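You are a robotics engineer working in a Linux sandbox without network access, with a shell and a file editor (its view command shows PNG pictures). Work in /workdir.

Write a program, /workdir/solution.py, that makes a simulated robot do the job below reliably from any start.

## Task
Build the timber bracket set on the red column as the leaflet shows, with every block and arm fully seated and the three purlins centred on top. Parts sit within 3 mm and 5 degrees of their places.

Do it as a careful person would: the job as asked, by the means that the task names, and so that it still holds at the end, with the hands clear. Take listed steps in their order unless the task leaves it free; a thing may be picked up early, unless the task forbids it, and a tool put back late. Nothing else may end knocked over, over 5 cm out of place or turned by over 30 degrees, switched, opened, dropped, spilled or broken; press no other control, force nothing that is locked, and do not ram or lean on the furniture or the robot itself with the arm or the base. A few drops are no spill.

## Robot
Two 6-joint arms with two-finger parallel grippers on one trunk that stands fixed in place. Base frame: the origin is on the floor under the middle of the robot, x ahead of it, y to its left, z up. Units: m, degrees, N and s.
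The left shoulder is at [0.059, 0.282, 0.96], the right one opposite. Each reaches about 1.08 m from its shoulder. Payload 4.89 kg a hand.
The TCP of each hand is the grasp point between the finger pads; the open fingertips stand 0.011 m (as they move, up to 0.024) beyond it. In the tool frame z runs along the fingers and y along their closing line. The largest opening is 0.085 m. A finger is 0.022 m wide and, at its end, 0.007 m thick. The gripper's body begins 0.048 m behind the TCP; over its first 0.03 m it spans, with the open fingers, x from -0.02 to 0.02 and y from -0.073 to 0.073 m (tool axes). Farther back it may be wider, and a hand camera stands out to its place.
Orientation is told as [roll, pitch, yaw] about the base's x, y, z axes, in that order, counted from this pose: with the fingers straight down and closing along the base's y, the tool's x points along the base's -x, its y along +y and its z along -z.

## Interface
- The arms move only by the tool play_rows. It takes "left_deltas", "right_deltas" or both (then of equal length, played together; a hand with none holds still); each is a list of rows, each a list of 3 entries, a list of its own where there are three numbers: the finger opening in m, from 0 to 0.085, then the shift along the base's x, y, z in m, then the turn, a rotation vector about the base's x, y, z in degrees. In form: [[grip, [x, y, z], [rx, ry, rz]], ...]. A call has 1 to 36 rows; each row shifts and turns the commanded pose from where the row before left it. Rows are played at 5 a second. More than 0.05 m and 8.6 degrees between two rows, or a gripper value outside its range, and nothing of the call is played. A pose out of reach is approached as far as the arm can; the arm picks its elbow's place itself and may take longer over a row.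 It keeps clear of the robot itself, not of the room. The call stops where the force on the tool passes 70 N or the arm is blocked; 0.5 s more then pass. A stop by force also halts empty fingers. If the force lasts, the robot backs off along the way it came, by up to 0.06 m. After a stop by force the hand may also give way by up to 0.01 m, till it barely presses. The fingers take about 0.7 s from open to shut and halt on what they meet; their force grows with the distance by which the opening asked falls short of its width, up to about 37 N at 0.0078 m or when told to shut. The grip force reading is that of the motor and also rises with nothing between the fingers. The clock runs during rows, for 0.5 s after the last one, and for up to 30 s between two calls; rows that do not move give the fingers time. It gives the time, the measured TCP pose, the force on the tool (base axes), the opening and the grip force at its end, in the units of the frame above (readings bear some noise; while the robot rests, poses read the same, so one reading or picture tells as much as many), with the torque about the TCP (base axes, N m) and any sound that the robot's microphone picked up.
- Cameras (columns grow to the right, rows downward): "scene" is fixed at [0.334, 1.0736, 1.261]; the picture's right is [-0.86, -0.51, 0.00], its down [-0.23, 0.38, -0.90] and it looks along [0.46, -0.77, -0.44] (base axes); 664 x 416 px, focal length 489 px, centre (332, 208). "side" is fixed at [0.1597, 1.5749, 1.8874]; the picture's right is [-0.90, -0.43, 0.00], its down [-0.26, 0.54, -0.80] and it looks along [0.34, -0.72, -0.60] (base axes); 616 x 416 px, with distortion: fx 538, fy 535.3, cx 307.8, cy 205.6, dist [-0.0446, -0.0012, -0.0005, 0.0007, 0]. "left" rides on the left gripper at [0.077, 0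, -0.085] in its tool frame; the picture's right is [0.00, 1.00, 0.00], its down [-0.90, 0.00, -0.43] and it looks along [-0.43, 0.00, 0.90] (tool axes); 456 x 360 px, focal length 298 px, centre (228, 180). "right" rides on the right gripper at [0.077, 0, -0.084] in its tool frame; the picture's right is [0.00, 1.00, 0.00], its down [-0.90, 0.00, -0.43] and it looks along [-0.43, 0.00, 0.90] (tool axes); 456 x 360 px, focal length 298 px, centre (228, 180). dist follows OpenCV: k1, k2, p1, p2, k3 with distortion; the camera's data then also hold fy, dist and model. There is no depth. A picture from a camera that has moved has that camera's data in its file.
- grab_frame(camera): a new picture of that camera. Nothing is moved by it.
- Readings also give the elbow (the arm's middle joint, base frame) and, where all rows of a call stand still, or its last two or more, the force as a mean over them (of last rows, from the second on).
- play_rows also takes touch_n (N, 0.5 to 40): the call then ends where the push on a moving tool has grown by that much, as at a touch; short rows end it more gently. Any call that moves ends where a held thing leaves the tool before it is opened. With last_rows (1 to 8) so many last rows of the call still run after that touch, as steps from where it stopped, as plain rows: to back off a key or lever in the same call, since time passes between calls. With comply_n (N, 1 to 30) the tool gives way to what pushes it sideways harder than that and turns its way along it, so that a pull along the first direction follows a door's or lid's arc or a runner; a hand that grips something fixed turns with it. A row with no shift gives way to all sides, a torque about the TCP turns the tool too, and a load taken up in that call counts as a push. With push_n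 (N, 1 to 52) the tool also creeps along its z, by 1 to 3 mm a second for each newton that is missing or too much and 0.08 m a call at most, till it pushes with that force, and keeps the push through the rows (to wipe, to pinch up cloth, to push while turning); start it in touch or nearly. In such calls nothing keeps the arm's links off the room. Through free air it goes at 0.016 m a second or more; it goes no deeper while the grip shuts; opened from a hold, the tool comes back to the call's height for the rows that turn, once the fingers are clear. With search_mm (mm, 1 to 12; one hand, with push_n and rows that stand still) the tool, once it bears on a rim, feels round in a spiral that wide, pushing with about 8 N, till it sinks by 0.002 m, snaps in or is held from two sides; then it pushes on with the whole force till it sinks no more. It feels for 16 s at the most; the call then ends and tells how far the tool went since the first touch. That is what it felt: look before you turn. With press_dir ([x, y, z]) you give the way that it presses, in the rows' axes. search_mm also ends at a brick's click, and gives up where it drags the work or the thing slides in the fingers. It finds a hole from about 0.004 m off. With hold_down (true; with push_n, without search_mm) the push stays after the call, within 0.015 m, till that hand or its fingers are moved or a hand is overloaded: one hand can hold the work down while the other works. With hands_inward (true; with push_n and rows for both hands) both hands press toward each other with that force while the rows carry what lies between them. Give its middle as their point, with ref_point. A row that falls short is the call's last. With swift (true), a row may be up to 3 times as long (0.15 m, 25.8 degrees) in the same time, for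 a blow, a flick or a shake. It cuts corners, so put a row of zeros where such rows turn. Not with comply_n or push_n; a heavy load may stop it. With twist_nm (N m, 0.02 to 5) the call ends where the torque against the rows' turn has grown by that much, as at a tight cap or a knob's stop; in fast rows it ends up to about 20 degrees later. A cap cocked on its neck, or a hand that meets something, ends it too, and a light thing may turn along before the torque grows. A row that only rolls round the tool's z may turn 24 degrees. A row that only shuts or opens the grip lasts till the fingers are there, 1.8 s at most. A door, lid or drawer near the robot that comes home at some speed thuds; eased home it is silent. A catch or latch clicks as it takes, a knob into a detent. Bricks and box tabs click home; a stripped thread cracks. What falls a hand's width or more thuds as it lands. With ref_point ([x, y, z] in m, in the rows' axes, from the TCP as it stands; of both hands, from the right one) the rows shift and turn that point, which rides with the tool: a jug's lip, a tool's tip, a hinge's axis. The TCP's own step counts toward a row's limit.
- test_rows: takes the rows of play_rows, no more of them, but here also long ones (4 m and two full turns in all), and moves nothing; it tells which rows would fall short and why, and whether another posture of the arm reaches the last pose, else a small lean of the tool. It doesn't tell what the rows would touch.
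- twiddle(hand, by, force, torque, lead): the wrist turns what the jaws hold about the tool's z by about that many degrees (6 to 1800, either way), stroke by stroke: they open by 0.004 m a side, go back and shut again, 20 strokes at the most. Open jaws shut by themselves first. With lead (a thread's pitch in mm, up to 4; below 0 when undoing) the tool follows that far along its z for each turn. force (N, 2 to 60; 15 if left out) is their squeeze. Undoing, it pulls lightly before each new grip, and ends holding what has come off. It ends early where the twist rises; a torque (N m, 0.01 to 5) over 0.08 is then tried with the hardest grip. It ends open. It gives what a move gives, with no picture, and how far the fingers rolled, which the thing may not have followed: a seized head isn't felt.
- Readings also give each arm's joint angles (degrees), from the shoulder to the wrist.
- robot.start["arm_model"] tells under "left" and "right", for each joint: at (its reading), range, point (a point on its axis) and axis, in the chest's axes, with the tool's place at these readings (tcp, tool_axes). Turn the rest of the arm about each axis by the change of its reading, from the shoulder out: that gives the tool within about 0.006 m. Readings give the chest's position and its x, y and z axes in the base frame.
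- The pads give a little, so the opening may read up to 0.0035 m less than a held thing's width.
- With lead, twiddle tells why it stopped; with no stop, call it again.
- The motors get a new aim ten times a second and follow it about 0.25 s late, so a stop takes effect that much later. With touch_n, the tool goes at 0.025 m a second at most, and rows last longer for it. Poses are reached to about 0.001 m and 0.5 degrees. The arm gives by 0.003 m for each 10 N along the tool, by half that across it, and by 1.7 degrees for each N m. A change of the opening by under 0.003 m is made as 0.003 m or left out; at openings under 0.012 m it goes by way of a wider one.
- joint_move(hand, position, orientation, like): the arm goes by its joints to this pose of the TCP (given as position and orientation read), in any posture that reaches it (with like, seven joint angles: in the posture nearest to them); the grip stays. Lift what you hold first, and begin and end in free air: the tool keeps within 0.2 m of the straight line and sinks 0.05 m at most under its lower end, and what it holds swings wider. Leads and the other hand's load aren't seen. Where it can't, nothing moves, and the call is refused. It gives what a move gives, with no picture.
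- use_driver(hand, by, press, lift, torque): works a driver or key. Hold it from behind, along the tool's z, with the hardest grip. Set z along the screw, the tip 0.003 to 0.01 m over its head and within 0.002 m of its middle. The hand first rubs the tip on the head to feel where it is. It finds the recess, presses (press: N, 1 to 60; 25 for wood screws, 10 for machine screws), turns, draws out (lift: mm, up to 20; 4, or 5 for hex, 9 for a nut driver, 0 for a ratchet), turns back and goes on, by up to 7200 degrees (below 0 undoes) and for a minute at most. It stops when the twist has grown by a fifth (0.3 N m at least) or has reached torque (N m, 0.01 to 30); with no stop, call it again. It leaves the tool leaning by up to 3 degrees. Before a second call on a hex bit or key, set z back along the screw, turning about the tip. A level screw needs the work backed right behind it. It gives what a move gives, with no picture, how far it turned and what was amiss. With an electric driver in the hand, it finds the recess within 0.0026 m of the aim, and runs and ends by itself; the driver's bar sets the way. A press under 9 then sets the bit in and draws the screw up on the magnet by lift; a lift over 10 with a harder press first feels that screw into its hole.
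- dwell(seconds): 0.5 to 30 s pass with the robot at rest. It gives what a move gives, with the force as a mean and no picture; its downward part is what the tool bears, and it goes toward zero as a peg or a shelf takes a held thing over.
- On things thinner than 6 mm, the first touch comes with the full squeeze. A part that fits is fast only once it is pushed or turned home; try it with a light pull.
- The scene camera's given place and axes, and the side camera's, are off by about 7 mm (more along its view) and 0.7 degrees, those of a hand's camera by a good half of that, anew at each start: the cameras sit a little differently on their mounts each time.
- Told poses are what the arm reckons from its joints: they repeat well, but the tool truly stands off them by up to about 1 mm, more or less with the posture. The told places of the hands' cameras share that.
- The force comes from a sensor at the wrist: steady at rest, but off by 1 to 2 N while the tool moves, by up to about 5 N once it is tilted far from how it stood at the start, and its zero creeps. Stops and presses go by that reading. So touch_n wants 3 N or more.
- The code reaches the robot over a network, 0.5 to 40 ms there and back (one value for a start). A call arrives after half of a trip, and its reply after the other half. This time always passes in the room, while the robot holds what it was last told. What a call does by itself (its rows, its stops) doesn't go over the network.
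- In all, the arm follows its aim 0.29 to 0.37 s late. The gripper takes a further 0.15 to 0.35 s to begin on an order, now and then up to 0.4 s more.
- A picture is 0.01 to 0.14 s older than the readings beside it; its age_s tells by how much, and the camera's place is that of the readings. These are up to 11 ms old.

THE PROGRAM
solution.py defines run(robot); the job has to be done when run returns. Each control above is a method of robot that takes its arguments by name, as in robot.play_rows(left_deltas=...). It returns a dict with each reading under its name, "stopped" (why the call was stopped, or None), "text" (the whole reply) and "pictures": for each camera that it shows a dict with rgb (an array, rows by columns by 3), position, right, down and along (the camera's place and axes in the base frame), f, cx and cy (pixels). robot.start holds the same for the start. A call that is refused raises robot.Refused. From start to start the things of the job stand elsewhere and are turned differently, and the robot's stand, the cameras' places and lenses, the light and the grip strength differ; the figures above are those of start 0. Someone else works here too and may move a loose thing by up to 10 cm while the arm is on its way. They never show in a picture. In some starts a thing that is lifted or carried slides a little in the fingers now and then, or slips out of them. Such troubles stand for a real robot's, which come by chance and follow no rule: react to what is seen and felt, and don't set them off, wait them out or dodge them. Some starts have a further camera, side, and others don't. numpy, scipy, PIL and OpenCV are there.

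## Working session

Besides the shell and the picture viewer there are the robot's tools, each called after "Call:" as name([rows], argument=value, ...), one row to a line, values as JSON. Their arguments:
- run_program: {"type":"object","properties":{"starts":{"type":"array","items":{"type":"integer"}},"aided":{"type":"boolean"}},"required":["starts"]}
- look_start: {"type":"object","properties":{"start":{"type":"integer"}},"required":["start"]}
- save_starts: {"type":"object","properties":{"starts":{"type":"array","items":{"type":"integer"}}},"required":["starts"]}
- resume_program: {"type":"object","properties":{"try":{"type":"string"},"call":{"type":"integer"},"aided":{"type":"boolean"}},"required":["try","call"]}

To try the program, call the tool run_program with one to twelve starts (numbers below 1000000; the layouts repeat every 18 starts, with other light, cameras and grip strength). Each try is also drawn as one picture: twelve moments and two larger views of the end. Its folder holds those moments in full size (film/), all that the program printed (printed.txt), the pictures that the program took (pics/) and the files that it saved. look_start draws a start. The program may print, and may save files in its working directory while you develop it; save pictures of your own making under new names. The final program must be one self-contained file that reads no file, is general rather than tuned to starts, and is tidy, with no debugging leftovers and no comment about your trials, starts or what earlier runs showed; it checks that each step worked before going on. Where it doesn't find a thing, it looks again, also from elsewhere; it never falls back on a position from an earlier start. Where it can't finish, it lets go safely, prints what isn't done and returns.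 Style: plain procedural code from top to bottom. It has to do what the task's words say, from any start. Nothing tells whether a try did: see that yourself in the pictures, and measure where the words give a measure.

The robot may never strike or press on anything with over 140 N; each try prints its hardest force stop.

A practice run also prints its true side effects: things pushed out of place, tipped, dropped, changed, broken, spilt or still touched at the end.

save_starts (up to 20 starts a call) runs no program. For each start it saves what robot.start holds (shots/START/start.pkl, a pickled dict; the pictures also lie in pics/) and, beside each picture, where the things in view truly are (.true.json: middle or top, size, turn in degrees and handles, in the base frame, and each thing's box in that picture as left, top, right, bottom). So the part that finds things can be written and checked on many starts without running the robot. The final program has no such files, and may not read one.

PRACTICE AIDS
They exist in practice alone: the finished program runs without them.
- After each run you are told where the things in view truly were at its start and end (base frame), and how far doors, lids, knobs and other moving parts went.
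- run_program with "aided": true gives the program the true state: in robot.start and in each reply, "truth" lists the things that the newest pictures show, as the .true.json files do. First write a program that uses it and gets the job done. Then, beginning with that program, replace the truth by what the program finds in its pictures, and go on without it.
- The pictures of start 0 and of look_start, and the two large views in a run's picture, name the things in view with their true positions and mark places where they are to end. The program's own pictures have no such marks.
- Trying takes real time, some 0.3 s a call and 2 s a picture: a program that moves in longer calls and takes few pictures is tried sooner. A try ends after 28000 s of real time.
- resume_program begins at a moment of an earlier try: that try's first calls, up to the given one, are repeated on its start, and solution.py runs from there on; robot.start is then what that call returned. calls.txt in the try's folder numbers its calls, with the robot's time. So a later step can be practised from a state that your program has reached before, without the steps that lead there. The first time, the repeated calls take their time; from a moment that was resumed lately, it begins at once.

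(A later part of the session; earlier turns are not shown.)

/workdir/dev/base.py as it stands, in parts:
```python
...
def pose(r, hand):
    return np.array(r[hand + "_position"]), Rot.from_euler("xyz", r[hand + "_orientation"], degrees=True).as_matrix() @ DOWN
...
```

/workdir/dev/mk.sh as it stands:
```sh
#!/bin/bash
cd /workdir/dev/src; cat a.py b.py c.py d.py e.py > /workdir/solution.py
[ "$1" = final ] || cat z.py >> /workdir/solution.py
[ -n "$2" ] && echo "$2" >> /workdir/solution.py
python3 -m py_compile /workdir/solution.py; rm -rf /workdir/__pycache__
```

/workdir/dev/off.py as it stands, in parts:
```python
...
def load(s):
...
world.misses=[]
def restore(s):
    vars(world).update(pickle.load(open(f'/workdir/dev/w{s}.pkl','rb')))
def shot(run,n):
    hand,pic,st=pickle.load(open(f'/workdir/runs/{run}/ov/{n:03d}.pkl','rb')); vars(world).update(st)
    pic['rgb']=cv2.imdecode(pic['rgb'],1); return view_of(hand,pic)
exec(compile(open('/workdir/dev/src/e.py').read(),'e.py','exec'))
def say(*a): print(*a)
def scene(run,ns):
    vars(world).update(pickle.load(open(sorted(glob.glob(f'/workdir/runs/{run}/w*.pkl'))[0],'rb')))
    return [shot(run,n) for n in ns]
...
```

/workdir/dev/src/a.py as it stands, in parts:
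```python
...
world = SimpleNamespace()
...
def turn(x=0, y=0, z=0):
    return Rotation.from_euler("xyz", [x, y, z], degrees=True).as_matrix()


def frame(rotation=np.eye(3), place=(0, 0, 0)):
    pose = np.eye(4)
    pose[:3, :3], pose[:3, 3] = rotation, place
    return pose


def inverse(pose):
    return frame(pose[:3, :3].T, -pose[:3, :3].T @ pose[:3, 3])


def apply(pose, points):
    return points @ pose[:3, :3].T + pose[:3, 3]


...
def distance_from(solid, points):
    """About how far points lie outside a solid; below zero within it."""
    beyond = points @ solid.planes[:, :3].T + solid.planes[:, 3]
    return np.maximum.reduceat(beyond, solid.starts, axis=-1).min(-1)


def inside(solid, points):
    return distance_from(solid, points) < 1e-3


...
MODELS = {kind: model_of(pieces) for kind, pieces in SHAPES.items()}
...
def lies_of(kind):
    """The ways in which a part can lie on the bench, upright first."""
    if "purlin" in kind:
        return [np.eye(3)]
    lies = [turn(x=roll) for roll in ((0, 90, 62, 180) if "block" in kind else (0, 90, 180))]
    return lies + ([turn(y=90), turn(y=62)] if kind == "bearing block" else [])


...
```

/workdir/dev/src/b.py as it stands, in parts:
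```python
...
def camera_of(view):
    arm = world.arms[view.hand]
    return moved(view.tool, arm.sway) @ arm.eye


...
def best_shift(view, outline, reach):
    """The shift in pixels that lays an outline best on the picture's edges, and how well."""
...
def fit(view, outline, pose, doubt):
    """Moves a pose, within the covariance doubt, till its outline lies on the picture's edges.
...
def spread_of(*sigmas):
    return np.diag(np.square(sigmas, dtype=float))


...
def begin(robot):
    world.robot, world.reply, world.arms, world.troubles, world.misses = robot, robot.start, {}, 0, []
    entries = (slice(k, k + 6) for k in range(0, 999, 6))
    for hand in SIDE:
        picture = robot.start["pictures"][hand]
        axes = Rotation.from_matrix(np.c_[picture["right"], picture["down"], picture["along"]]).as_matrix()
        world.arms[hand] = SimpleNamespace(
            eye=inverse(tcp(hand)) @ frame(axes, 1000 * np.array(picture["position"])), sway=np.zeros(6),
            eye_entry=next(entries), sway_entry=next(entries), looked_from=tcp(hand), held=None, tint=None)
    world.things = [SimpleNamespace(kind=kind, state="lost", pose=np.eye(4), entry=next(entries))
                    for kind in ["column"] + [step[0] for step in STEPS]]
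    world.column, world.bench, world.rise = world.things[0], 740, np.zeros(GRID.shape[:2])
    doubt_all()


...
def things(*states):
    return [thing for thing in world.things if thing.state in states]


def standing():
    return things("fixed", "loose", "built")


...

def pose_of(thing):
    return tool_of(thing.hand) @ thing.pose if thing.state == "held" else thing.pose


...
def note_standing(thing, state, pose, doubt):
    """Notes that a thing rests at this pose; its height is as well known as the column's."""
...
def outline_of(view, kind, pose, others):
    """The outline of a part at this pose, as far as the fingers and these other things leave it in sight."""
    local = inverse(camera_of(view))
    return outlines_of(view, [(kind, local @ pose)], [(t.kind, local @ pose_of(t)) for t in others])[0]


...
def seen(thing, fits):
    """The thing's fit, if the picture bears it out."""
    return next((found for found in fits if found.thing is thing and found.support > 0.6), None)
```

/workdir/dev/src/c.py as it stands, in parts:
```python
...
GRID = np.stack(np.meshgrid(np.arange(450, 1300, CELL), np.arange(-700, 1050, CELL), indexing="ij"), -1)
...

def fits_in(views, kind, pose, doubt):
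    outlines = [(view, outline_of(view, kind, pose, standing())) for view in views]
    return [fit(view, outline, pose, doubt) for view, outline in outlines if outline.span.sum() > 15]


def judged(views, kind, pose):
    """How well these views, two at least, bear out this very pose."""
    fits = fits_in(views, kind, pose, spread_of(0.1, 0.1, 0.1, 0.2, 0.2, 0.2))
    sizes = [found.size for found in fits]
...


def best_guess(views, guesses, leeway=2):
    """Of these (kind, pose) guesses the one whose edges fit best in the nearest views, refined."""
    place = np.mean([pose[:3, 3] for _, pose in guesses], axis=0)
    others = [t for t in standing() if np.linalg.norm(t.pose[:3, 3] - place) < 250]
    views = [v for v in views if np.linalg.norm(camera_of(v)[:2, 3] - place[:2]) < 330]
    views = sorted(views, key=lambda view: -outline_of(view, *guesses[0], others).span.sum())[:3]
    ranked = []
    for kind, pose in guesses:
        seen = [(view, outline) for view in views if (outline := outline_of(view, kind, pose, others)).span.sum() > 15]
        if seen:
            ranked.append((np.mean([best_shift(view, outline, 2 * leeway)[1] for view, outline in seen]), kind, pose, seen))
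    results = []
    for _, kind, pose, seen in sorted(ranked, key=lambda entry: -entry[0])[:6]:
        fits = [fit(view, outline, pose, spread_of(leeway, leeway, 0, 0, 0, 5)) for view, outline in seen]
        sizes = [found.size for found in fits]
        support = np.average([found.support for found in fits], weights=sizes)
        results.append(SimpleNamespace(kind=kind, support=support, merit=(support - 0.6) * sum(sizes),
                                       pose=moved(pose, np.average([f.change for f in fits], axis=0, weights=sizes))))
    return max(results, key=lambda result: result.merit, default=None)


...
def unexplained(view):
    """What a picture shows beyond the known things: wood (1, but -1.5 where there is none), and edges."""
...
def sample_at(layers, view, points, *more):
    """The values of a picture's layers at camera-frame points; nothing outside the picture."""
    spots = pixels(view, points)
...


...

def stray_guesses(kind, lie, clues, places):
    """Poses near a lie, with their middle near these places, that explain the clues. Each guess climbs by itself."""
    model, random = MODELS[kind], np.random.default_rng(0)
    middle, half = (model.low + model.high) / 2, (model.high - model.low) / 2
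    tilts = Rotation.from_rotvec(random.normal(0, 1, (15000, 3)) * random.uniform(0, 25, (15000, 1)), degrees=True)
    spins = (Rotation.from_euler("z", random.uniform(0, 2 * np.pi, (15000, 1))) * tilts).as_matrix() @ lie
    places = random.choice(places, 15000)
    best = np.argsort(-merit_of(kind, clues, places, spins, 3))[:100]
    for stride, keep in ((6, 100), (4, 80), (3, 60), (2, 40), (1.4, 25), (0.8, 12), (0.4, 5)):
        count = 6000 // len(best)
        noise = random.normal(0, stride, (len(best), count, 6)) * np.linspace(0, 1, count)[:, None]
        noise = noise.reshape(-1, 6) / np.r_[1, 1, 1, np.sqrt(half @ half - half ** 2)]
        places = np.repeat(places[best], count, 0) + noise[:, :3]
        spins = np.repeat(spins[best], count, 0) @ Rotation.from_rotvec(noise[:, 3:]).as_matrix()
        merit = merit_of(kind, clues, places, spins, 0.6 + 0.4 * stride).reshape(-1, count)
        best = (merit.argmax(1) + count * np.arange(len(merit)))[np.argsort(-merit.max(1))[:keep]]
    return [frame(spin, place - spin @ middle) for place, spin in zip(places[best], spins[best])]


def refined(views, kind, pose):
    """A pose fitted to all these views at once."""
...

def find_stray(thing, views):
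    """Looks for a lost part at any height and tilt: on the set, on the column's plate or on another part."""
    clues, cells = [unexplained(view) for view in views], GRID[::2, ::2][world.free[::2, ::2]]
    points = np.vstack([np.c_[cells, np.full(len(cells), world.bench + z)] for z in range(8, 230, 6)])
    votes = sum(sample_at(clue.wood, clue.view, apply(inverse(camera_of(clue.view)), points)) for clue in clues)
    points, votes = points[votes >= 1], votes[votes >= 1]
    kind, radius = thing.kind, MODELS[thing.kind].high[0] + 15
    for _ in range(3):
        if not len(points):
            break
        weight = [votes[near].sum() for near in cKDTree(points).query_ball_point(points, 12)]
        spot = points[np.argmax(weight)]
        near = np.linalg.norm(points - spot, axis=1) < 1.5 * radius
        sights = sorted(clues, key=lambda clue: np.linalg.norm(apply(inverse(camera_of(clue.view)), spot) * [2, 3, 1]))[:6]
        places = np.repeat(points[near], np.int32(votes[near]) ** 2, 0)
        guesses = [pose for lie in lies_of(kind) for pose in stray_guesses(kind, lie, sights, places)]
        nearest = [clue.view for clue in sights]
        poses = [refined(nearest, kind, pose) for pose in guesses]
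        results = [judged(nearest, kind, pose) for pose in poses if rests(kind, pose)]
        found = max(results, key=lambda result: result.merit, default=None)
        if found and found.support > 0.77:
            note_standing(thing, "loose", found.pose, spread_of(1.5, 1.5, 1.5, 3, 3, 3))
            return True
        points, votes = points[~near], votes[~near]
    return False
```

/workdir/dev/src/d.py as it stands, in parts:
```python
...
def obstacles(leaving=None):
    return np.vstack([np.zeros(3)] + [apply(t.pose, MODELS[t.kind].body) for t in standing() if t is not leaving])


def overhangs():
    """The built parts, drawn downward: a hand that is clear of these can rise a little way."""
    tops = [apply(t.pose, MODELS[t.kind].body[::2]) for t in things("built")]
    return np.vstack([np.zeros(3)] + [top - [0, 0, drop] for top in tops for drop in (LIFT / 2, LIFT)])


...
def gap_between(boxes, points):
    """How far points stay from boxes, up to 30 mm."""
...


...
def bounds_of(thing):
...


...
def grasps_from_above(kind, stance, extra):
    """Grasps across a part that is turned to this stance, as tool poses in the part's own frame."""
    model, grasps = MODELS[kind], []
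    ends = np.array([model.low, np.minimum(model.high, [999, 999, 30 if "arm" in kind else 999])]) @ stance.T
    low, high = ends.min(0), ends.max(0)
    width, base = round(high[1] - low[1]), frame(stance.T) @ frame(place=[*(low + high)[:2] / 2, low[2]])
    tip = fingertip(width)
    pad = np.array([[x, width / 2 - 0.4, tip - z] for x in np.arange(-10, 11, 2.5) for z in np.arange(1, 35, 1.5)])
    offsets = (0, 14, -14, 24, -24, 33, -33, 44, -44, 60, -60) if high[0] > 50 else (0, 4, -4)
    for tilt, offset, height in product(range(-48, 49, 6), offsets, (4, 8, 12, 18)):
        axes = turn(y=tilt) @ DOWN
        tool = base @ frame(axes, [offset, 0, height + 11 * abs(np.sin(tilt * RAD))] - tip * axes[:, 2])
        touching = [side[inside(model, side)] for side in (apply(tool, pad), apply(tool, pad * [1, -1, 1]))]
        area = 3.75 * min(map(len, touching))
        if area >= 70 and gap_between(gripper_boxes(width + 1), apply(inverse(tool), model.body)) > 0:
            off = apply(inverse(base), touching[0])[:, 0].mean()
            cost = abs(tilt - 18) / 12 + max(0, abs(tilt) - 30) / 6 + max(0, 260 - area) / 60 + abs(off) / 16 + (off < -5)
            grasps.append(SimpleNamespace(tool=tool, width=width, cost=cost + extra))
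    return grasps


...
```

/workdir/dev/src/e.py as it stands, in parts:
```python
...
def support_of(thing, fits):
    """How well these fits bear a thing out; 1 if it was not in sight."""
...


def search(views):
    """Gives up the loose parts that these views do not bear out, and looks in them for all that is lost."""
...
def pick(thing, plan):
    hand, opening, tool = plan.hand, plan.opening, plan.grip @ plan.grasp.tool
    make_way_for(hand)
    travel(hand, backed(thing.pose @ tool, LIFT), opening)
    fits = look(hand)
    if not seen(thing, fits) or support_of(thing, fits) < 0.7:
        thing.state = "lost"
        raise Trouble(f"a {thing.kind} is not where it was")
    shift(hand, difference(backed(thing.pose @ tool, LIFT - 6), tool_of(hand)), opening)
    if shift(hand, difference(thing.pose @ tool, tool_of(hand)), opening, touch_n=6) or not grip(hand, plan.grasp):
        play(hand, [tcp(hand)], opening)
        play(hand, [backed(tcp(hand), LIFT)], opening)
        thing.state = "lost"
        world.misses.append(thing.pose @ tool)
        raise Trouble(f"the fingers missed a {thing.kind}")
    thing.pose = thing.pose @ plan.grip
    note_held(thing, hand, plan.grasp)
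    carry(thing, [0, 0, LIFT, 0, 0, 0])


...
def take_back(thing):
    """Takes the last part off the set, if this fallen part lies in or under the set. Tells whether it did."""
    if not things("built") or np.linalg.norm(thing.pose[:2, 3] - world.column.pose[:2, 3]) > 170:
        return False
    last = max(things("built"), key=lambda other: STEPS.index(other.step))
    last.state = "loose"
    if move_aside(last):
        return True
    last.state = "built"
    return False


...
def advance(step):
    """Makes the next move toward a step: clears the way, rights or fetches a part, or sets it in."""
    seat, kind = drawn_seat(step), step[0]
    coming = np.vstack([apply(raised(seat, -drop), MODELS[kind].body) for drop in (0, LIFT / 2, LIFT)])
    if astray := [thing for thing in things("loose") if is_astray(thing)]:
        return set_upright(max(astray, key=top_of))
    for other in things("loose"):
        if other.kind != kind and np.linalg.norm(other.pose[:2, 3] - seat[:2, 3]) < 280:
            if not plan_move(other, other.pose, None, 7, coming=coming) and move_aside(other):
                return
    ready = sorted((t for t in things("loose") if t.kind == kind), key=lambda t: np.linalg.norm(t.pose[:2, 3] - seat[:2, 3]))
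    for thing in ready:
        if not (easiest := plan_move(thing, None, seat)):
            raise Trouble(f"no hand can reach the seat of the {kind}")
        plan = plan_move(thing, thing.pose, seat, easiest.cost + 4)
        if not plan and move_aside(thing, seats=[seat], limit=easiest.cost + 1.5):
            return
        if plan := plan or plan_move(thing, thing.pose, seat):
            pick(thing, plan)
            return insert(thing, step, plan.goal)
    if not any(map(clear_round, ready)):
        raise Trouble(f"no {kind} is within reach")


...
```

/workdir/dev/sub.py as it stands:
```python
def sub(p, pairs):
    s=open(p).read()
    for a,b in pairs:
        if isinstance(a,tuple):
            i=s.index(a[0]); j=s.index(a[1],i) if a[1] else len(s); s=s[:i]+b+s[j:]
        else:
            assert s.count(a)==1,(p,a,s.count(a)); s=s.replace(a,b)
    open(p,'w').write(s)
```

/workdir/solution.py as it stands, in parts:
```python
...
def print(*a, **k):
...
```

View /workdir/dev/a.png

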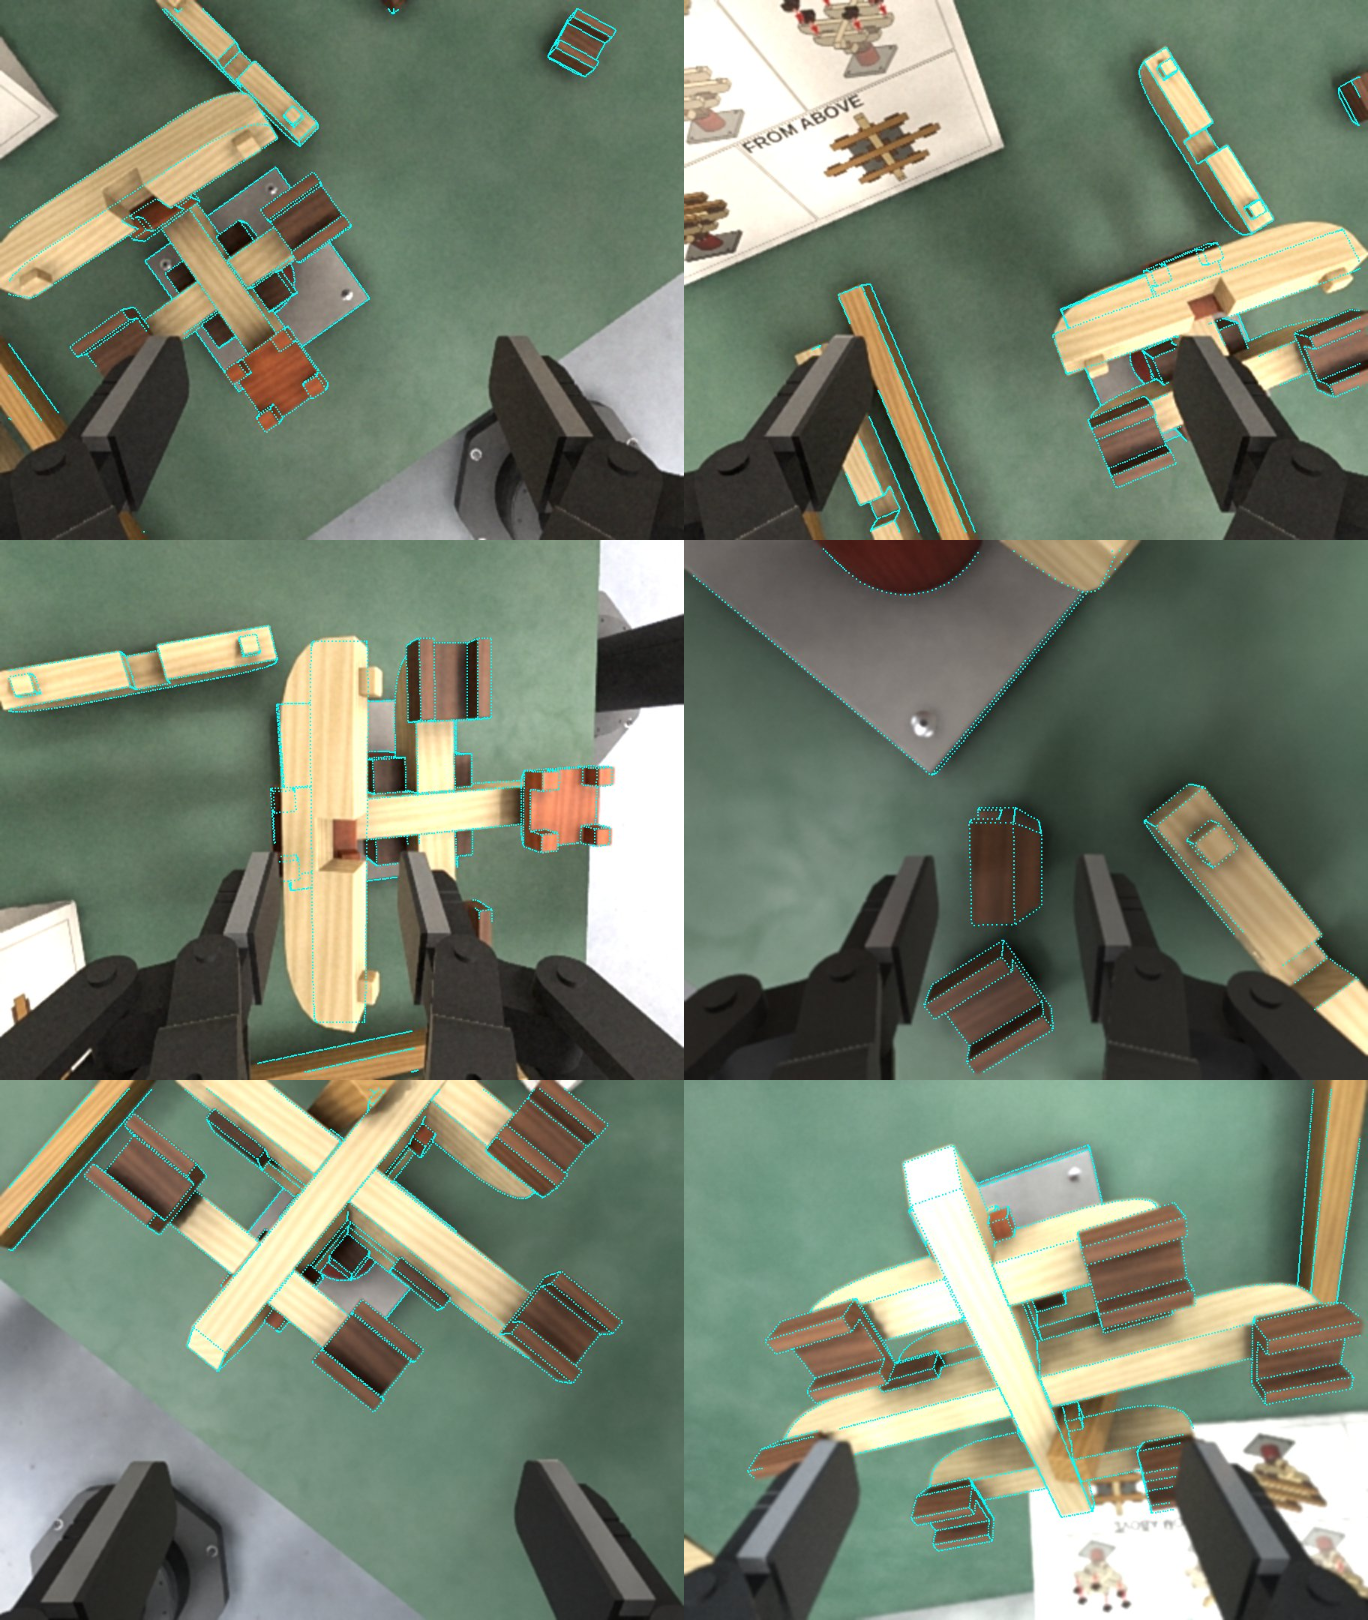

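```bash
cd /workdir/dev; export OMP_NUM_THREADS=1 OPENBLAS_NUM_THREADS=1; cat > x14.py <<'E'
from off import *
import off
run,a,b=sys.argv[1],int(sys.argv[2]),int(sys.argv[3])
vs=scene(run,range(a,b)); search(vs); t=things('lost')[0]
def rests(kind,pose):
    model, points = MODELS[kind], apply(inverse(pose), obstacles())
    j=judged(vs,kind,pose); r=_r(kind,pose)
    print(apply(pose,(model.low+model.high)/2),pose[2,:3],'sup %.2f merit %.0f gap %.1f low %.1f'%(j.support,j.merit,distance_from(model,points).min(),apply(pose, model.corners)[:, 2].min() - world.bench),r); return r
_r=off.rests; off.rests=rests
t0=time.time(); print(find_stray(t,vs),time.time()-t0)
E
python3 x14.py 024_start21 146 150 & python3 x14.py 024_start27 $(grep -m1 "SEARCH.*beam lost" ../runs/024_start27/dev.txt | awk '{print $4, $4+4}') > /tmp/o2; wait; echo; head -20 /tmp/o2;  grep "SEARCH.*beam" ../runs/024_start27/dev.txt | tail -4
```

```text
[828.89 161.82 874.42] [ 0.   -0.39  0.92] sup 0.68 merit 86 gap -9.4 low 114.0 False
[832.46 161.72 858.6 ] [-0.06  0.3   0.95] sup 0.62 merit 13 gap -6.6 low 95.7 False
[828.43 161.29 875.55] [-0.02 -0.27  0.96] sup 0.66 merit 58 gap -8.2 low 114.8 False
[832.07 171.54 861.14] [-0.01 -0.28  0.96] sup 0.63 merit 30 gap -9.7 low 100.8 False
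[830.11 164.58 866.4 ] [0.13 0.31 0.94] sup 0.56 merit -34 gap -8.8 low 100.0 False
[831.18 170.51 879.06] [ 0.15  0.22 -0.96] sup 0.67 merit 60 gap -4.2 low 110.5 False
[829.91 161.6  880.28] [-0.04  0.87 -0.5 ] sup 0.62 merit 21 gap -4.3 low 123.5 False
[830.02 161.71 880.23] [-0.01  0.96 -0.28] sup 0.61 merit 6 gap -3.9 low 127.4 False
[843.33 179.89 876.52] [-0.22  0.44 -0.87] sup 0.52 merit -67 gap -3.2 low 104.1 False
[837.24 186.78 878.88] [-0.01  0.85 -0.53] sup 0.61 merit 7 gap -4.3 low 124.1 False
[828.3  161.67 885.34] [-0.   -0.2  -0.98] sup 0.81 merit 164 gap -1.7 low 126.6 True
[830.45 161.32 879.84] [-0.07  0.21 -0.98] sup 0.74 merit 112 gap -3.2 low 116.7 False
[837.04 169.45 863.09] [-0.    0.23 -0.97] sup 0.68 merit 59 gap -9.7 low 104.3 False
[838.91 169.4  865.04] [-0.01 -0.13 -0.99] sup 0.69 merit 68 gap -9.1 low 106.2 False
[830.46 154.43 866.34] [-0.01 -0.35 -0.94] sup 0.67 merit 52 gap -9.5 low 107.4 False
True 23.89875102043152

[770.77  62.82 887.  ] [-0.08 -0.08  0.99] sup 0.61 merit 5 gap -4.5 low 124.3 False
[773.79  63.69 888.54] [-0.08 -0.16  0.98] sup 0.57 merit -29 gap -5.5 low 125.8 False
[781.06  68.86 892.21] [ 0.13 -0.27  0.96] sup 0.51 merit -78 gap -7.1 low 124.0 False
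[782.93  68.41 893.64] [ 0.19 -0.31  0.93] sup 0.51 merit -83 gap -7.5 low 119.0 False
[777.66  62.88 890.89] [0.16 0.13 0.98] sup 0.57 merit -27 gap -5.2 low 120.7 False
[775.31  64.18 892.7 ] [0.   0.95 0.31] sup 0.48 merit -112 gap -7.3 low 139.2 False
[771.96  64.07 889.68] [0.08 0.98 0.18] sup 0.52 merit -72 gap -7.4 low 130.0 False
[776.72  64.2  889.7 ] [-0.03  0.98  0.19] sup 0.50 merit -93 gap -6.9 low 134.9 False
[771.53  63.64 891.02] [0.   0.99 0.14] sup 0.57 merit -26 gap -7.2 low 139.6 False
[777.46  63.7  890.98] [0.01 0.99 0.14] sup 0.55 merit -52 gap -7.5 low 139.2 False
[774.3   65.21 884.82] [ 0.  0. -1.] sup 0.48 merit -123 gap -6.1 low 130.1 False
[775.52  63.9  891.89] [-0.03  0.04 -1.  ] sup 0.44 merit -171 gap -7.4 low 133.9 False
[781.65  63.69 863.37] [ 0.06  0.18 -0.98] sup 0.54 merit -40 gap -9.5 low 101.8 False
[770.14  62.5  893.33] [-0.03 -0.   -1.  ] sup 0.47 merit -144 gap -5.7 low 135.9 False
[776.75  63.26 889.64] [-0.03 -0.05 -1.  ] sup 0.44 merit -172 gap -7.4 low 132.3 False
[668.43  54.38 902.04] [ 0.25 -0.15  0.96] sup 0.47 merit -80 gap -8.7 low 123.2 False
[668.38  54.42 901.94] [ 0.25 -0.13  0.96] sup 0.48 merit -76 gap -8.6 low 123.4 False
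[666.44  63.46 896.16] [ 0.18 -0.15  0.97] sup 0.42 merit -132 gap -9.5 low 124.1 False
[668.61  61.29 907.46] [ 0.25 -0.17  0.95] sup 0.39 merit -143 gap -9.9 low 128.3 False
[666.83  65.11 897.55] [ 0.14 -0.17  0.97] sup 0.43 merit -132 gap -9.7 low 128.3 False
[539 1114] SEARCH 193 beam lost [771.08  72.91 930.59] [-0. -0.  1.] was [771.08  72.91 930.58]
[569 1194] SEARCH 197 beam lost [771.08  72.91 930.61] [-0. -0.  1.] was [771.08  72.91 930.59]
[577 1233] SEARCH 211 beam loose [769.75  73.39 881.  ] [-0.   -0.59  0.81] was [771.08  72.91 930.61]
[619 1375] SEARCH 222 beam loose [ 690.69 -159.28  739.38] [0. 0. 1.] was [ 690.   -160.    739.25]
```

```bash
cd /workdir/dev; export OMP_NUM_THREADS=1 OPENBLAS_NUM_THREADS=1; cat > /tmp/e4.py <<'E'
from sub import sub
sub('src/c.py',[(('def stray_guesses(','    best = np.argsort(-merit_of'),'''def scattered(before, axis, after, spread):
    """Many rotations: between two given ones, any turn about an axis and a tilt of about this spread at the most."""
    random = np.random.default_rng(0)
    tilts = Rotation.from_rotvec(random.normal(0, 1, (15000, 3)) * random.uniform(0, spread, (15000, 1)), degrees=True)
    return before @ (Rotation.from_euler(axis, random.uniform(0, 2 * np.pi, (15000, 1))) * tilts).as_matrix() @ after


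def stray_guesses(kind, clues, places, spins):
    """Poses near these turns, with their middle near these places, that explain the clues. Each climbs by itself."""
    model, random = MODELS[kind], np.random.default_rng(0)
    middle, half = (model.low + model.high) / 2, (model.high - model.low) / 2
    places = random.choice(places, len(spins)) + random.normal(size=(len(spins), 3)) * 5
    places += spins[:, :, 0] * random.normal(0, half[0] / 4, (len(spins), 1))
'''),
(('def find_stray(',None),'''def best_stray(kind, clues, places):
    """The resting pose near these places that the clues bear out best, or None.

    The long edges of a part look alike, so the best of all guesses is tried again rolled about its length.
    """
    views, results = [clue.view for clue in clues], []

    def guess(places, spins):
        results.extend(judged(views, kind, refined(views, kind, pose)) for pose in stray_guesses(kind, clues, places, spins))

    for lie in lies_of(kind) + ([] if "block" in kind else [turn(y=50), turn(y=90)]):
        guess(places, scattered(np.eye(3), "z", lie, 25))
    best = max(results, key=lambda result: result.merit).pose
    middle = apply(best, (MODELS[kind].low + MODELS[kind].high)[None] / 2)
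    for roll in (0, 120, 240):
        guess(middle, scattered(best[:3, :3], "x", np.eye(3), 3)[roll:])
    return max((result for result in results if rests(kind, result.pose)), key=lambda result: result.merit, default=None)


def find_stray(thing, views):
    """Looks for a lost part at any height and tilt: on the set, on the column's plate or on another part."""
    clues, cells = [unexplained(view) for view in views], GRID[::2, ::2][world.free[::2, ::2]]
    points = np.vstack([np.c_[cells, np.full(len(cells), world.bench + z)] for z in range(8, 230, 6)])
    votes = sum(sample_at(clue.wood, clue.view, apply(inverse(camera_of(clue.view)), points)) for clue in clues)
    points, votes = points[votes >= 1], votes[votes >= 1]
    for _ in range(3):
        if not len(points):
            break
        weight = [votes[near].sum() for near in cKDTree(points).query_ball_point(points, 12)]
        spot = points[np.argmax(weight)]
        near = np.linalg.norm(points - spot, axis=1) < 1.5 * MODELS[thing.kind].high[0] + 22
        clues.sort(key=lambda clue: np.linalg.norm(apply(inverse(camera_of(clue.view)), spot) * [2, 3, 1]))
        found = best_stray(thing.kind, clues[:6], np.repeat(points[near], np.int32(votes[near]) ** 2, 0))
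        if found and found.support > 0.77:
            note_standing(thing, "loose", found.pose, spread_of(1.5, 1.5, 1.5, 3, 3, 3))
            return True
        points, votes = points[~near], votes[~near]
    return False
''')])
E
PYTHONPATH=. python3 /tmp/e4.py; sed -n '/^def scattered/,/^def refined/p' src/c.py | head -32; cat > x14.py <<'E'
from off import *
import off
run,a,b=sys.argv[1],int(sys.argv[2]),int(sys.argv[3])
vs=scene(run,range(a,b)); search(vs); t=things('lost')[0]; log=[]
def rests(kind,pose):
    model, points = MODELS[kind], apply(inverse(pose), obstacles())
    j=judged(vs,kind,pose); r=_r(kind,pose)
    log.append((j.merit,len(log),apply(pose,(model.low+model.high)/2),pose[2,:3],'sup %.2f gap %.1f low %.1f'%(j.support,distance_from(model,points).min(),apply(pose, model.corners)[:, 2].min() - world.bench),r)); return r
_r=off.rests; off.rests=rests
t0=time.time(); print(run,a,t.kind,find_stray(t,vs),'%.0fs'%(time.time()-t0))
for l in sorted(log,key=lambda l:-l[0])[:4]: print('   %.0f'%l[0],*l[1:])
E
python3 x14.py 024_start21 146 150 & python3 x14.py 024_start27 189 193 > /tmp/o2; wait; cat /tmp/o2; python3 x14.py 024_start32 321 325 & python3 x14.py 024_start32 325 329 > /tmp/o2; wait; cat /tmp/o2
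```

```text
def scattered(before, axis, after, spread):
    """Many rotations: between two given ones, any turn about an axis and a tilt of about this spread at the most."""
    random = np.random.default_rng(0)
    tilts = Rotation.from_rotvec(random.normal(0, 1, (15000, 3)) * random.uniform(0, spread, (15000, 1)), degrees=True)
    return before @ (Rotation.from_euler(axis, random.uniform(0, 2 * np.pi, (15000, 1))) * tilts).as_matrix() @ after


def stray_guesses(kind, clues, places, spins):
    """Poses near these turns, with their middle near these places, that explain the clues. Each climbs by itself."""
    model, random = MODELS[kind], np.random.default_rng(0)
    middle, half = (model.low + model.high) / 2, (model.high - model.low) / 2
    places = random.choice(places, len(spins)) + random.normal(size=(len(spins), 3)) * 5
    places += spins[:, :, 0] * random.normal(0, half[0] / 4, (len(spins), 1))
    best = np.argsort(-merit_of(kind, clues, places, spins, 3))[:100]
    for stride, keep in ((6, 100), (4, 80), (3, 60), (2, 40), (1.4, 25), (0.8, 12), (0.4, 5)):
        count = 6000 // len(best)
        noise = random.normal(0, stride, (len(best), count, 6)) * np.linspace(0, 1, count)[:, None]
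        noise = noise.reshape(-1, 6) / np.r_[1, 1, 1, np.sqrt(half @ half - half ** 2)]
        places = np.repeat(places[best], count, 0) + noise[:, :3]
        spins = np.repeat(spins[best], count, 0) @ Rotation.from_rotvec(noise[:, 3:]).as_matrix()
        merit = merit_of(kind, clues, places, spins, 0.6 + 0.4 * stride).reshape(-1, count)
        best = (merit.argmax(1) + count * np.arange(len(merit)))[np.argsort(-merit.max(1))[:keep]]
    return [frame(spin, place - spin @ middle) for place, spin in zip(places[best], spins[best])]


def refined(views, kind, pose):
024_start21 146 short arm True 181s
   446 26 [830.11 161.54 882.79] [0.   0.85 0.53] sup 0.99 gap -4.8 low 124.9 False
   446 36 [830.11 161.54 882.79] [0.   0.85 0.53] sup 0.99 gap -4.8 low 124.9 False
   446 39 [830.11 161.54 882.79] [0.   0.85 0.53] sup 0.99 gap -4.8 low 124.9 False
   446 25 [830.11 161.54 882.79] [0.   0.85 0.53] sup 0.99 gap -4.8 low 124.9 False
024_start27 189 beam True 64s
   377 26 [769.76  64.43 892.98] [-0.   -0.59  0.81] sup 0.90 gap -0.8 low 135.7 True
   377 35 [769.76  64.43 892.98] [-0.   -0.59  0.81] sup 0.90 gap -0.8 low 135.7 True
   377 39 [769.76  64.43 892.98] [-0.   -0.59  0.81] sup 0.90 gap -0.8 low 135.7 True
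   376 31 [769.76  64.43 892.98] [-0.   -0.59  0.81] sup 0.90 gap -0.8 low 135.7 True
024_start32 321 short purlin True 46s
   222 25 [853.84  55.15 832.4 ] [-0.94 -0.35 -0.01] sup 0.93 gap -0.3 low 0.2 True
   222 10 [853.84  55.12 832.38] [-0.94  0.01 -0.35] sup 0.93 gap -0.3 low 0.2 True
   221 24 [853.84  55.13 832.37] [-0.94 -0.35 -0.01] sup 0.93 gap -0.3 low 0.2 True
   221 28 [853.81  55.5  832.63] [-0.94 -0.35 -0.01] sup 0.93 gap -0.3 low 0.5 True
024_start32 325 short purlin True 46s
   235 19 [853.7   55.26 831.36] [-0.94  0.35  0.01] sup 0.89 gap 0.0 low -0.9 True
   234 10 [853.71  55.25 831.35] [-0.94 -0.01  0.35] sup 0.89 gap 0.0 low -0.9 True
   234 28 [853.69  55.29 831.37] [-0.94  0.35  0.01] sup 0.89 gap 0.0 low -0.8 True
   234 26 [853.7   55.26 831.36] [-0.94  0.35  0.01] sup 0.89 gap 0.0 low -0.9 True
```

```bash
cd /workdir/dev; export OMP_NUM_THREADS=1 OPENBLAS_NUM_THREADS=1; cat > /tmp/e5.py <<'E'
from sub import sub
sub('src/c.py',[(('def rests(','def find_stray('),'''def rests(found):
    """Whether a part so found touches the bench or a known thing, and sinks in no more than those may have given way."""
    model, points = MODELS[found.kind], apply(inverse(found.pose), obstacles())
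    in_mortise = (np.abs(points) < 0.42 * model.high).all(1) & ("block" in found.kind)
    gap = min(distance_from(model, points[~in_mortise]).min(), apply(found.pose, model.corners)[:, 2].min() - world.bench)
    return -3 - 30 * (found.support - 0.8) < gap < 4.5


def best_stray(kind, clues, places):
    """The pose near these places that the clues bear out best.

    The long edges of a part look alike, so the best of all guesses is tried again rolled about its length.
    """
    views, middle = [clue.view for clue in clues], (MODELS[kind].low + MODELS[kind].high) / 2

    def best_of(poses):
        return max((judged(views, kind, refined(views, kind, pose)) for pose in poses), key=lambda found: found.merit)

    lies = lies_of(kind) + ([] if "block" in kind else [turn(y=50), turn(y=90)])
    best = best_of([pose for lie in lies for pose in stray_guesses(kind, clues, places, scattered(np.eye(3), "z", lie, 25))])
    rolled = scattered(best.pose[:3, :3], "x", np.eye(3), 3)
    return best_of([best.pose, *stray_guesses(kind, clues, [apply(best.pose, middle)], rolled)])


'''),
("        if found and found.support > 0.77:\n","        if found.support > 0.77 and rests(found):\n")])
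sub('src/b.py',[('SimpleNamespace(kind=kind, state="lost", pose=np.eye(4), entry=next(entries))','SimpleNamespace(kind=kind, state="lost", pose=np.eye(4), entry=next(entries), doubted=False)')])
sub('src/e.py',[('''    if not seen(thing, fits) or support_of(thing, fits) < 0.7:
        thing.state = "lost"
''','''    if not seen(thing, fits) or support_of(thing, fits) < 0.7 and not thing.doubted:
        thing.state, thing.doubted = "lost", True
''')])
sub('off.py',[("def restore(s):\n    vars(world).update(pickle.load(open(f'/workdir/dev/w{s}.pkl','rb')))\n","def restore(s):\n    vars(world).update(pickle.load(open(f'/workdir/dev/w{s}.pkl','rb')))\n    for t in world.things: t.doubted=False\n")])
E
PYTHONPATH=. python3 /tmp/e5.py; cat > x14.py <<'E'
from off import *
import off
def rests(f):
    r=_r(f); print('      sup %.2f'%f.support,f.pose[:3,3],f.pose[2,:3],r); return r
_r=off.rests; off.rests=rests
for arg in sys.argv[1:]:
    run,a,n=arg.split(':'); vs=scene(run,range(int(a),int(a)+int(n))); search(vs)
    if not things('lost'): print(arg,'flat'); continue
    t=things('lost')[0]; t0=time.time(); print(arg,t.kind,find_stray(t,vs),'%.0fs'%(time.time()-t0),flush=True)
E
python3 x14.py 024_start21:146:4 015_start8:126:4 020_start5:288:4 020_start5:317:4 020_start0:56:4 022_start25:213:4 022_start22:157:4 022_start2:291:4 > /tmp/o1 & python3 x14.py 020_start0:191:4 020_start0:292:4 020_start0:305:4 020_start0:318:4  020_start0:395:4 020_start0:400:4 > /tmp/o2; wait; cat /tmp/o1 /tmp/o2
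```

```text
Still running in the background as job /tmp/bash_jobs.1000/d90946f61ad1 (pid 7843).
```

```bash
cat /tmp/bash_jobs.1000/d90946f61ad1/stdout; tail -3 /tmp/bash_jobs.1000/d90946f61ad1/stderr
```

```text
      sup 0.99 [845.79 160.73 873.01] [0.   0.85 0.53] True
024_start21:146:4 short arm True 46s
      sup 0.88 [820.95   9.97 858.44] [ 0.33 -0.01  0.94] True
015_start8:126:4 cross slotted block True 37s
      sup 0.97 [758.01 108.08 918.16] [-0.    0.01 -1.  ] True
020_start5:288:4 short purlin True 31s
      sup 0.96 [781.68 131.53 898.64] [0.   0.01 1.  ] True
020_start5:317:4 short purlin True 30s
      sup 0.97 [ 907.38 -309.02  748.94] [-0.    1.    0.01] True
020_start0:56:4 crossing arm True 44s
      sup 0.92 [747.19  74.39 832.28] [-0.69  0.03  0.72] True
022_start25:213:4 long arm True 45s
      sup 0.92 [758.88 110.39 854.02] [0.   0.01 1.  ] True
022_start22:157:4 cross slotted block True 37s
      sup 0.83 [723.17 107.1  887.04] [0.56 0.68 0.48] True
022_start2:291:4 bearing block True 52s
020_start0:191:4 short arm False 124s
      sup 0.82 [882.56 350.65 781.21] [-0.01  0.52 -0.85] False
      sup 0.83 [804.71 364.27 795.36] [ 0.28  0.51 -0.82] False
020_start0:292:4 short arm False 128s
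020_start0:305:4 short arm False 125s
      sup 0.78 [796.86 366.04 787.79] [ 0.22  0.52 -0.83] False
020_start0:318:4 short arm False 109s
      sup 0.81 [671.54 243.62 786.81] [-0.38 -0.36 -0.85] False
020_start0:395:4 short arm False 118s
      sup 0.83 [718.28  72.07 791.55] [ 0.   -0.03 -1.  ] True
020_start0:400:4 short arm True 39s
```

```bash
cd /workdir/dev; sed -i 's/found.support > 0.77 and rests/found.support > 0.8 and rests/' src/c.py; awk 'length>120 {print FILENAME":"FNR": "$0}' src/[a-e].py; ./mk.sh final; python3 -m pyflakes ../solution.py 2>&1 | head; python3 - <<'E'
import ast,re
s=open('/workdir/solution.py').read(); t=ast.parse(s)
for n in t.body:
    names=[n.name] if isinstance(n,(ast.FunctionDef,ast.ClassDef)) else [x.id for x in getattr(n,'targets',[]) if isinstance(x,ast.Name)]
    for m in names:
        if len(re.findall(r'\b'+m+r'\b',s))<2: print('unused',m)
print(len(s.split('\n')),'lines')
E
```

```text
src/c.py:97:             ranked.append((np.mean([best_shift(view, outline, 2 * leeway)[1] for view, outline in seen]), kind, pose, seen))
src/c.py:248:     drawn = np.array([cv2.dilate(layer, np.ones((4, 4))) for layer in drawn + np.roll(drawn, 1, 0) + np.roll(drawn, -1, 0)])
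src/c.py:266:     shown = np.array([~inside(model, point[:, None] + np.geomspace(0.5, 50, 16)[:, None] * side).any(1) for side in sides])
src/c.py:320:     """Whether a part so found touches the bench or a known thing, and sinks in no more than those may have given way."""
src/c.py:323:     gap = min(distance_from(model, points[~in_mortise]).min(), apply(found.pose, model.corners)[:, 2].min() - world.bench)
src/c.py:338:     best = best_of([pose for lie in lies for pose in stray_guesses(kind, clues, places, scattered(np.eye(3), "z", lie, 25))])
src/d.py:215:             cost = abs(tilt - 18) / 12 + max(0, abs(tilt) - 30) / 6 + max(0, 260 - area) / 60 + abs(off) / 16 + (off < -5)
src/e.py:209:     gaps = [(gap_between(bounds_of(thing), apply(inverse(thing.pose), apply(other.pose, MODELS[other.kind].body))), other)
src/e.py:439:     """Sets a held part in. A block aims outward along its arm: caught on its tenon's outer edge, it would tip the arm."""
src/e.py:477:     ready = sorted((t for t in things("loose") if t.kind == kind), key=lambda t: np.linalg.norm(t.pose[:2, 3] - seat[:2, 3]))
python3.13: No module named pyflakes
unused run
1816 lines
```

```bash
cd /workdir/dev; export OMP_NUM_THREADS=1 OPENBLAS_NUM_THREADS=1; cat > /tmp/e6.py <<'E'
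from sub import sub
sub('src/b.py',[('''def pose_of(thing):''','''def body_of(thing):
    """Points all through a thing that is not held."""
    return apply(thing.pose, MODELS[thing.kind].body)


def distance_between(pose, other):
    """How far two poses lie apart, seen from above."""
    return np.linalg.norm(pose[:2, 3] - other[:2, 3])


def pose_of(thing):''')])
sub('src/c.py',[('''        seen = [(view, outline) for view in views if (outline := outline_of(view, kind, pose, others)).span.sum() > 15]
        if seen:
            ranked.append((np.mean([best_shift(view, outline, 2 * leeway)[1] for view, outline in seen]), kind, pose, seen))
''','''        if sights := sights_of(views, kind, pose, others):
            ranked.append((np.mean([best_shift(*sight, 2 * leeway)[1] for sight in sights]), kind, pose, sights))
'''),
('''    for _, kind, pose, seen in sorted(ranked, key=lambda entry: -entry[0])[:6]:
        fits = [fit(view, outline, pose, spread_of(leeway, leeway, 0, 0, 0, 5)) for view, outline in seen]''',
'''    for _, kind, pose, sights in sorted(ranked, key=lambda entry: -entry[0])[:6]:
        fits = [fit(*sight, pose, spread_of(leeway, leeway, 0, 0, 0, 5)) for sight in sights]'''),
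('''def fits_in(views, kind, pose, doubt):
    outlines = [(view, outline_of(view, kind, pose, standing())) for view in views]
    return [fit(view, outline, pose, doubt) for view, outline in outlines if outline.span.sum() > 15]
''','''def sights_of(views, kind, pose, others):
    """(view, outline) for each of these views that would show enough of a part at this pose."""
    sights = [(view, outline_of(view, kind, pose, others)) for view in views]
    return [(view, outline) for view, outline in sights if outline.span.sum() > 15]


def fits_in(views, kind, pose, doubt):
    return [fit(*sight, pose, doubt) for sight in sights_of(views, kind, pose, standing())]
'''),
('''    drawn = np.array([cv2.dilate(layer, np.ones((4, 4))) for layer in drawn + np.roll(drawn, 1, 0) + np.roll(drawn, -1, 0)])
''','''    drawn = drawn + np.roll(drawn, 1, 0) + np.roll(drawn, -1, 0)
    drawn = np.array([cv2.dilate(layer, np.ones((4, 4))) for layer in drawn])
'''),
('''    shown = np.array([~inside(model, point[:, None] + np.geomspace(0.5, 50, 16)[:, None] * side).any(1) for side in sides])
''','''    steps = np.geomspace(0.5, 50, 16)[:, None]
    shown = np.array([~inside(model, point[:, None] + steps * side).any(1) for side in sides])
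'''),
('''    """Whether a part so found touches the bench or a known thing, and sinks in no more than those may have given way."""''',
'''    """Whether a part so found lies on the bench or on a known thing. Under a sure find, that may have given way."""'''),
('''    gap = min(distance_from(model, points[~in_mortise]).min(), apply(found.pose, model.corners)[:, 2].min() - world.bench)
    return -3 - 30 * (found.support - 0.8) < gap < 4.5
''','''    height = apply(found.pose, model.corners)[:, 2].min() - world.bench
    return -3 - 30 * (found.support - 0.8) < min(height, distance_from(model, points[~in_mortise]).min()) < 4.5
'''),
('''    best = best_of([pose for lie in lies for pose in stray_guesses(kind, clues, places, scattered(np.eye(3), "z", lie, 25))])
''','''    best = best_of([pose for lie in lies
                    for pose in stray_guesses(kind, clues, places, scattered(np.eye(3), "z", lie, 25))])
''')])
sub('src/d.py',[('''            cost = abs(tilt - 18) / 12 + max(0, abs(tilt) - 30) / 6 + max(0, 260 - area) / 60 + abs(off) / 16 + (off < -5)
            grasps.append(SimpleNamespace(tool=tool, width=width, cost=cost + extra))
''','''            sight = abs(tilt - 18) / 12 + max(0, abs(tilt) - 30) / 6 + (off < -5)
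            hold = max(0, 260 - area) / 60 + abs(off) / 16
            grasps.append(SimpleNamespace(tool=tool, width=width, cost=sight + hold + extra))
'''),
('''    """Grasps across a part that is turned to this stance, as tool poses in the part's own frame."""''',
'''    """Grasps across a part that is turned to this stance, as tool poses in the part's own frame.

    A grasp costs little if the camera sees the joint well and the pads hold much of the part near its middle.
    """'''),
("[apply(t.pose, MODELS[t.kind].body) for t in standing() if t is not leaving]","[body_of(thing) for thing in standing() if thing is not leaving]"),
('''    tops = [apply(t.pose, MODELS[t.kind].body[::2]) for t in things("built")]''','''    tops = [body_of(thing)[::2] for thing in things("built")]''')])
sub('src/e.py',[('''    gaps = [(gap_between(bounds_of(thing), apply(inverse(thing.pose), apply(other.pose, MODELS[other.kind].body))), other)
''','''    gaps = [(gap_between(bounds_of(thing), apply(inverse(thing.pose), body_of(other))), other)
'''),
('''    """Sets a held part in. A block aims outward along its arm: caught on its tenon's outer edge, it would tip the arm."""''',
'''    """Sets a held part in, lets it go and checks that it sits.

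    A block aims outward along its arm: caught on its tenon's outer edge, it would tip the arm.
    """'''),
('''key=lambda t: np.linalg.norm(t.pose[:2, 3] - seat[:2, 3]))''','''key=lambda t: distance_between(t.pose, seat))'''),
('''np.linalg.norm(other.pose[:2, 3] - seat[:2, 3]) < 280''','''distance_between(other.pose, seat) < 280'''),
('''np.linalg.norm(thing.pose[:2, 3] - world.column.pose[:2, 3]) > 170''','''distance_between(thing.pose, world.column.pose) > 170''')])
E
PYTHONPATH=. python3 /tmp/e6.py; awk 'length>120 {print FILENAME":"FNR": "$0}' src/[a-e].py; python3 fake.py "[3]" | cut -c1-200 & python3 x14.py 024_start21:146:4 024_start24:57:4; wait; ./mk.sh dev
```

```text
3 [770. 160.] 37s cpu 682s sim L18,-4,11 c0.1 | L18,44,15 c3.0 | R18,44,15 c3.0 | L18,-4,11 c0.1 | L18,-4,11 c0.1 | L18,4,7 c1.8 | R18,4,7 c1.7 | L18,14,15 c1.7 | L18,-33,21 c4.5 | L18,0,7 c1.5n | L18
      sup 0.99 [845.79 160.73 873.01] [0.   0.85 0.53] True
024_start21:146:4 short arm True 43s
024_start24:57:4 flat
```

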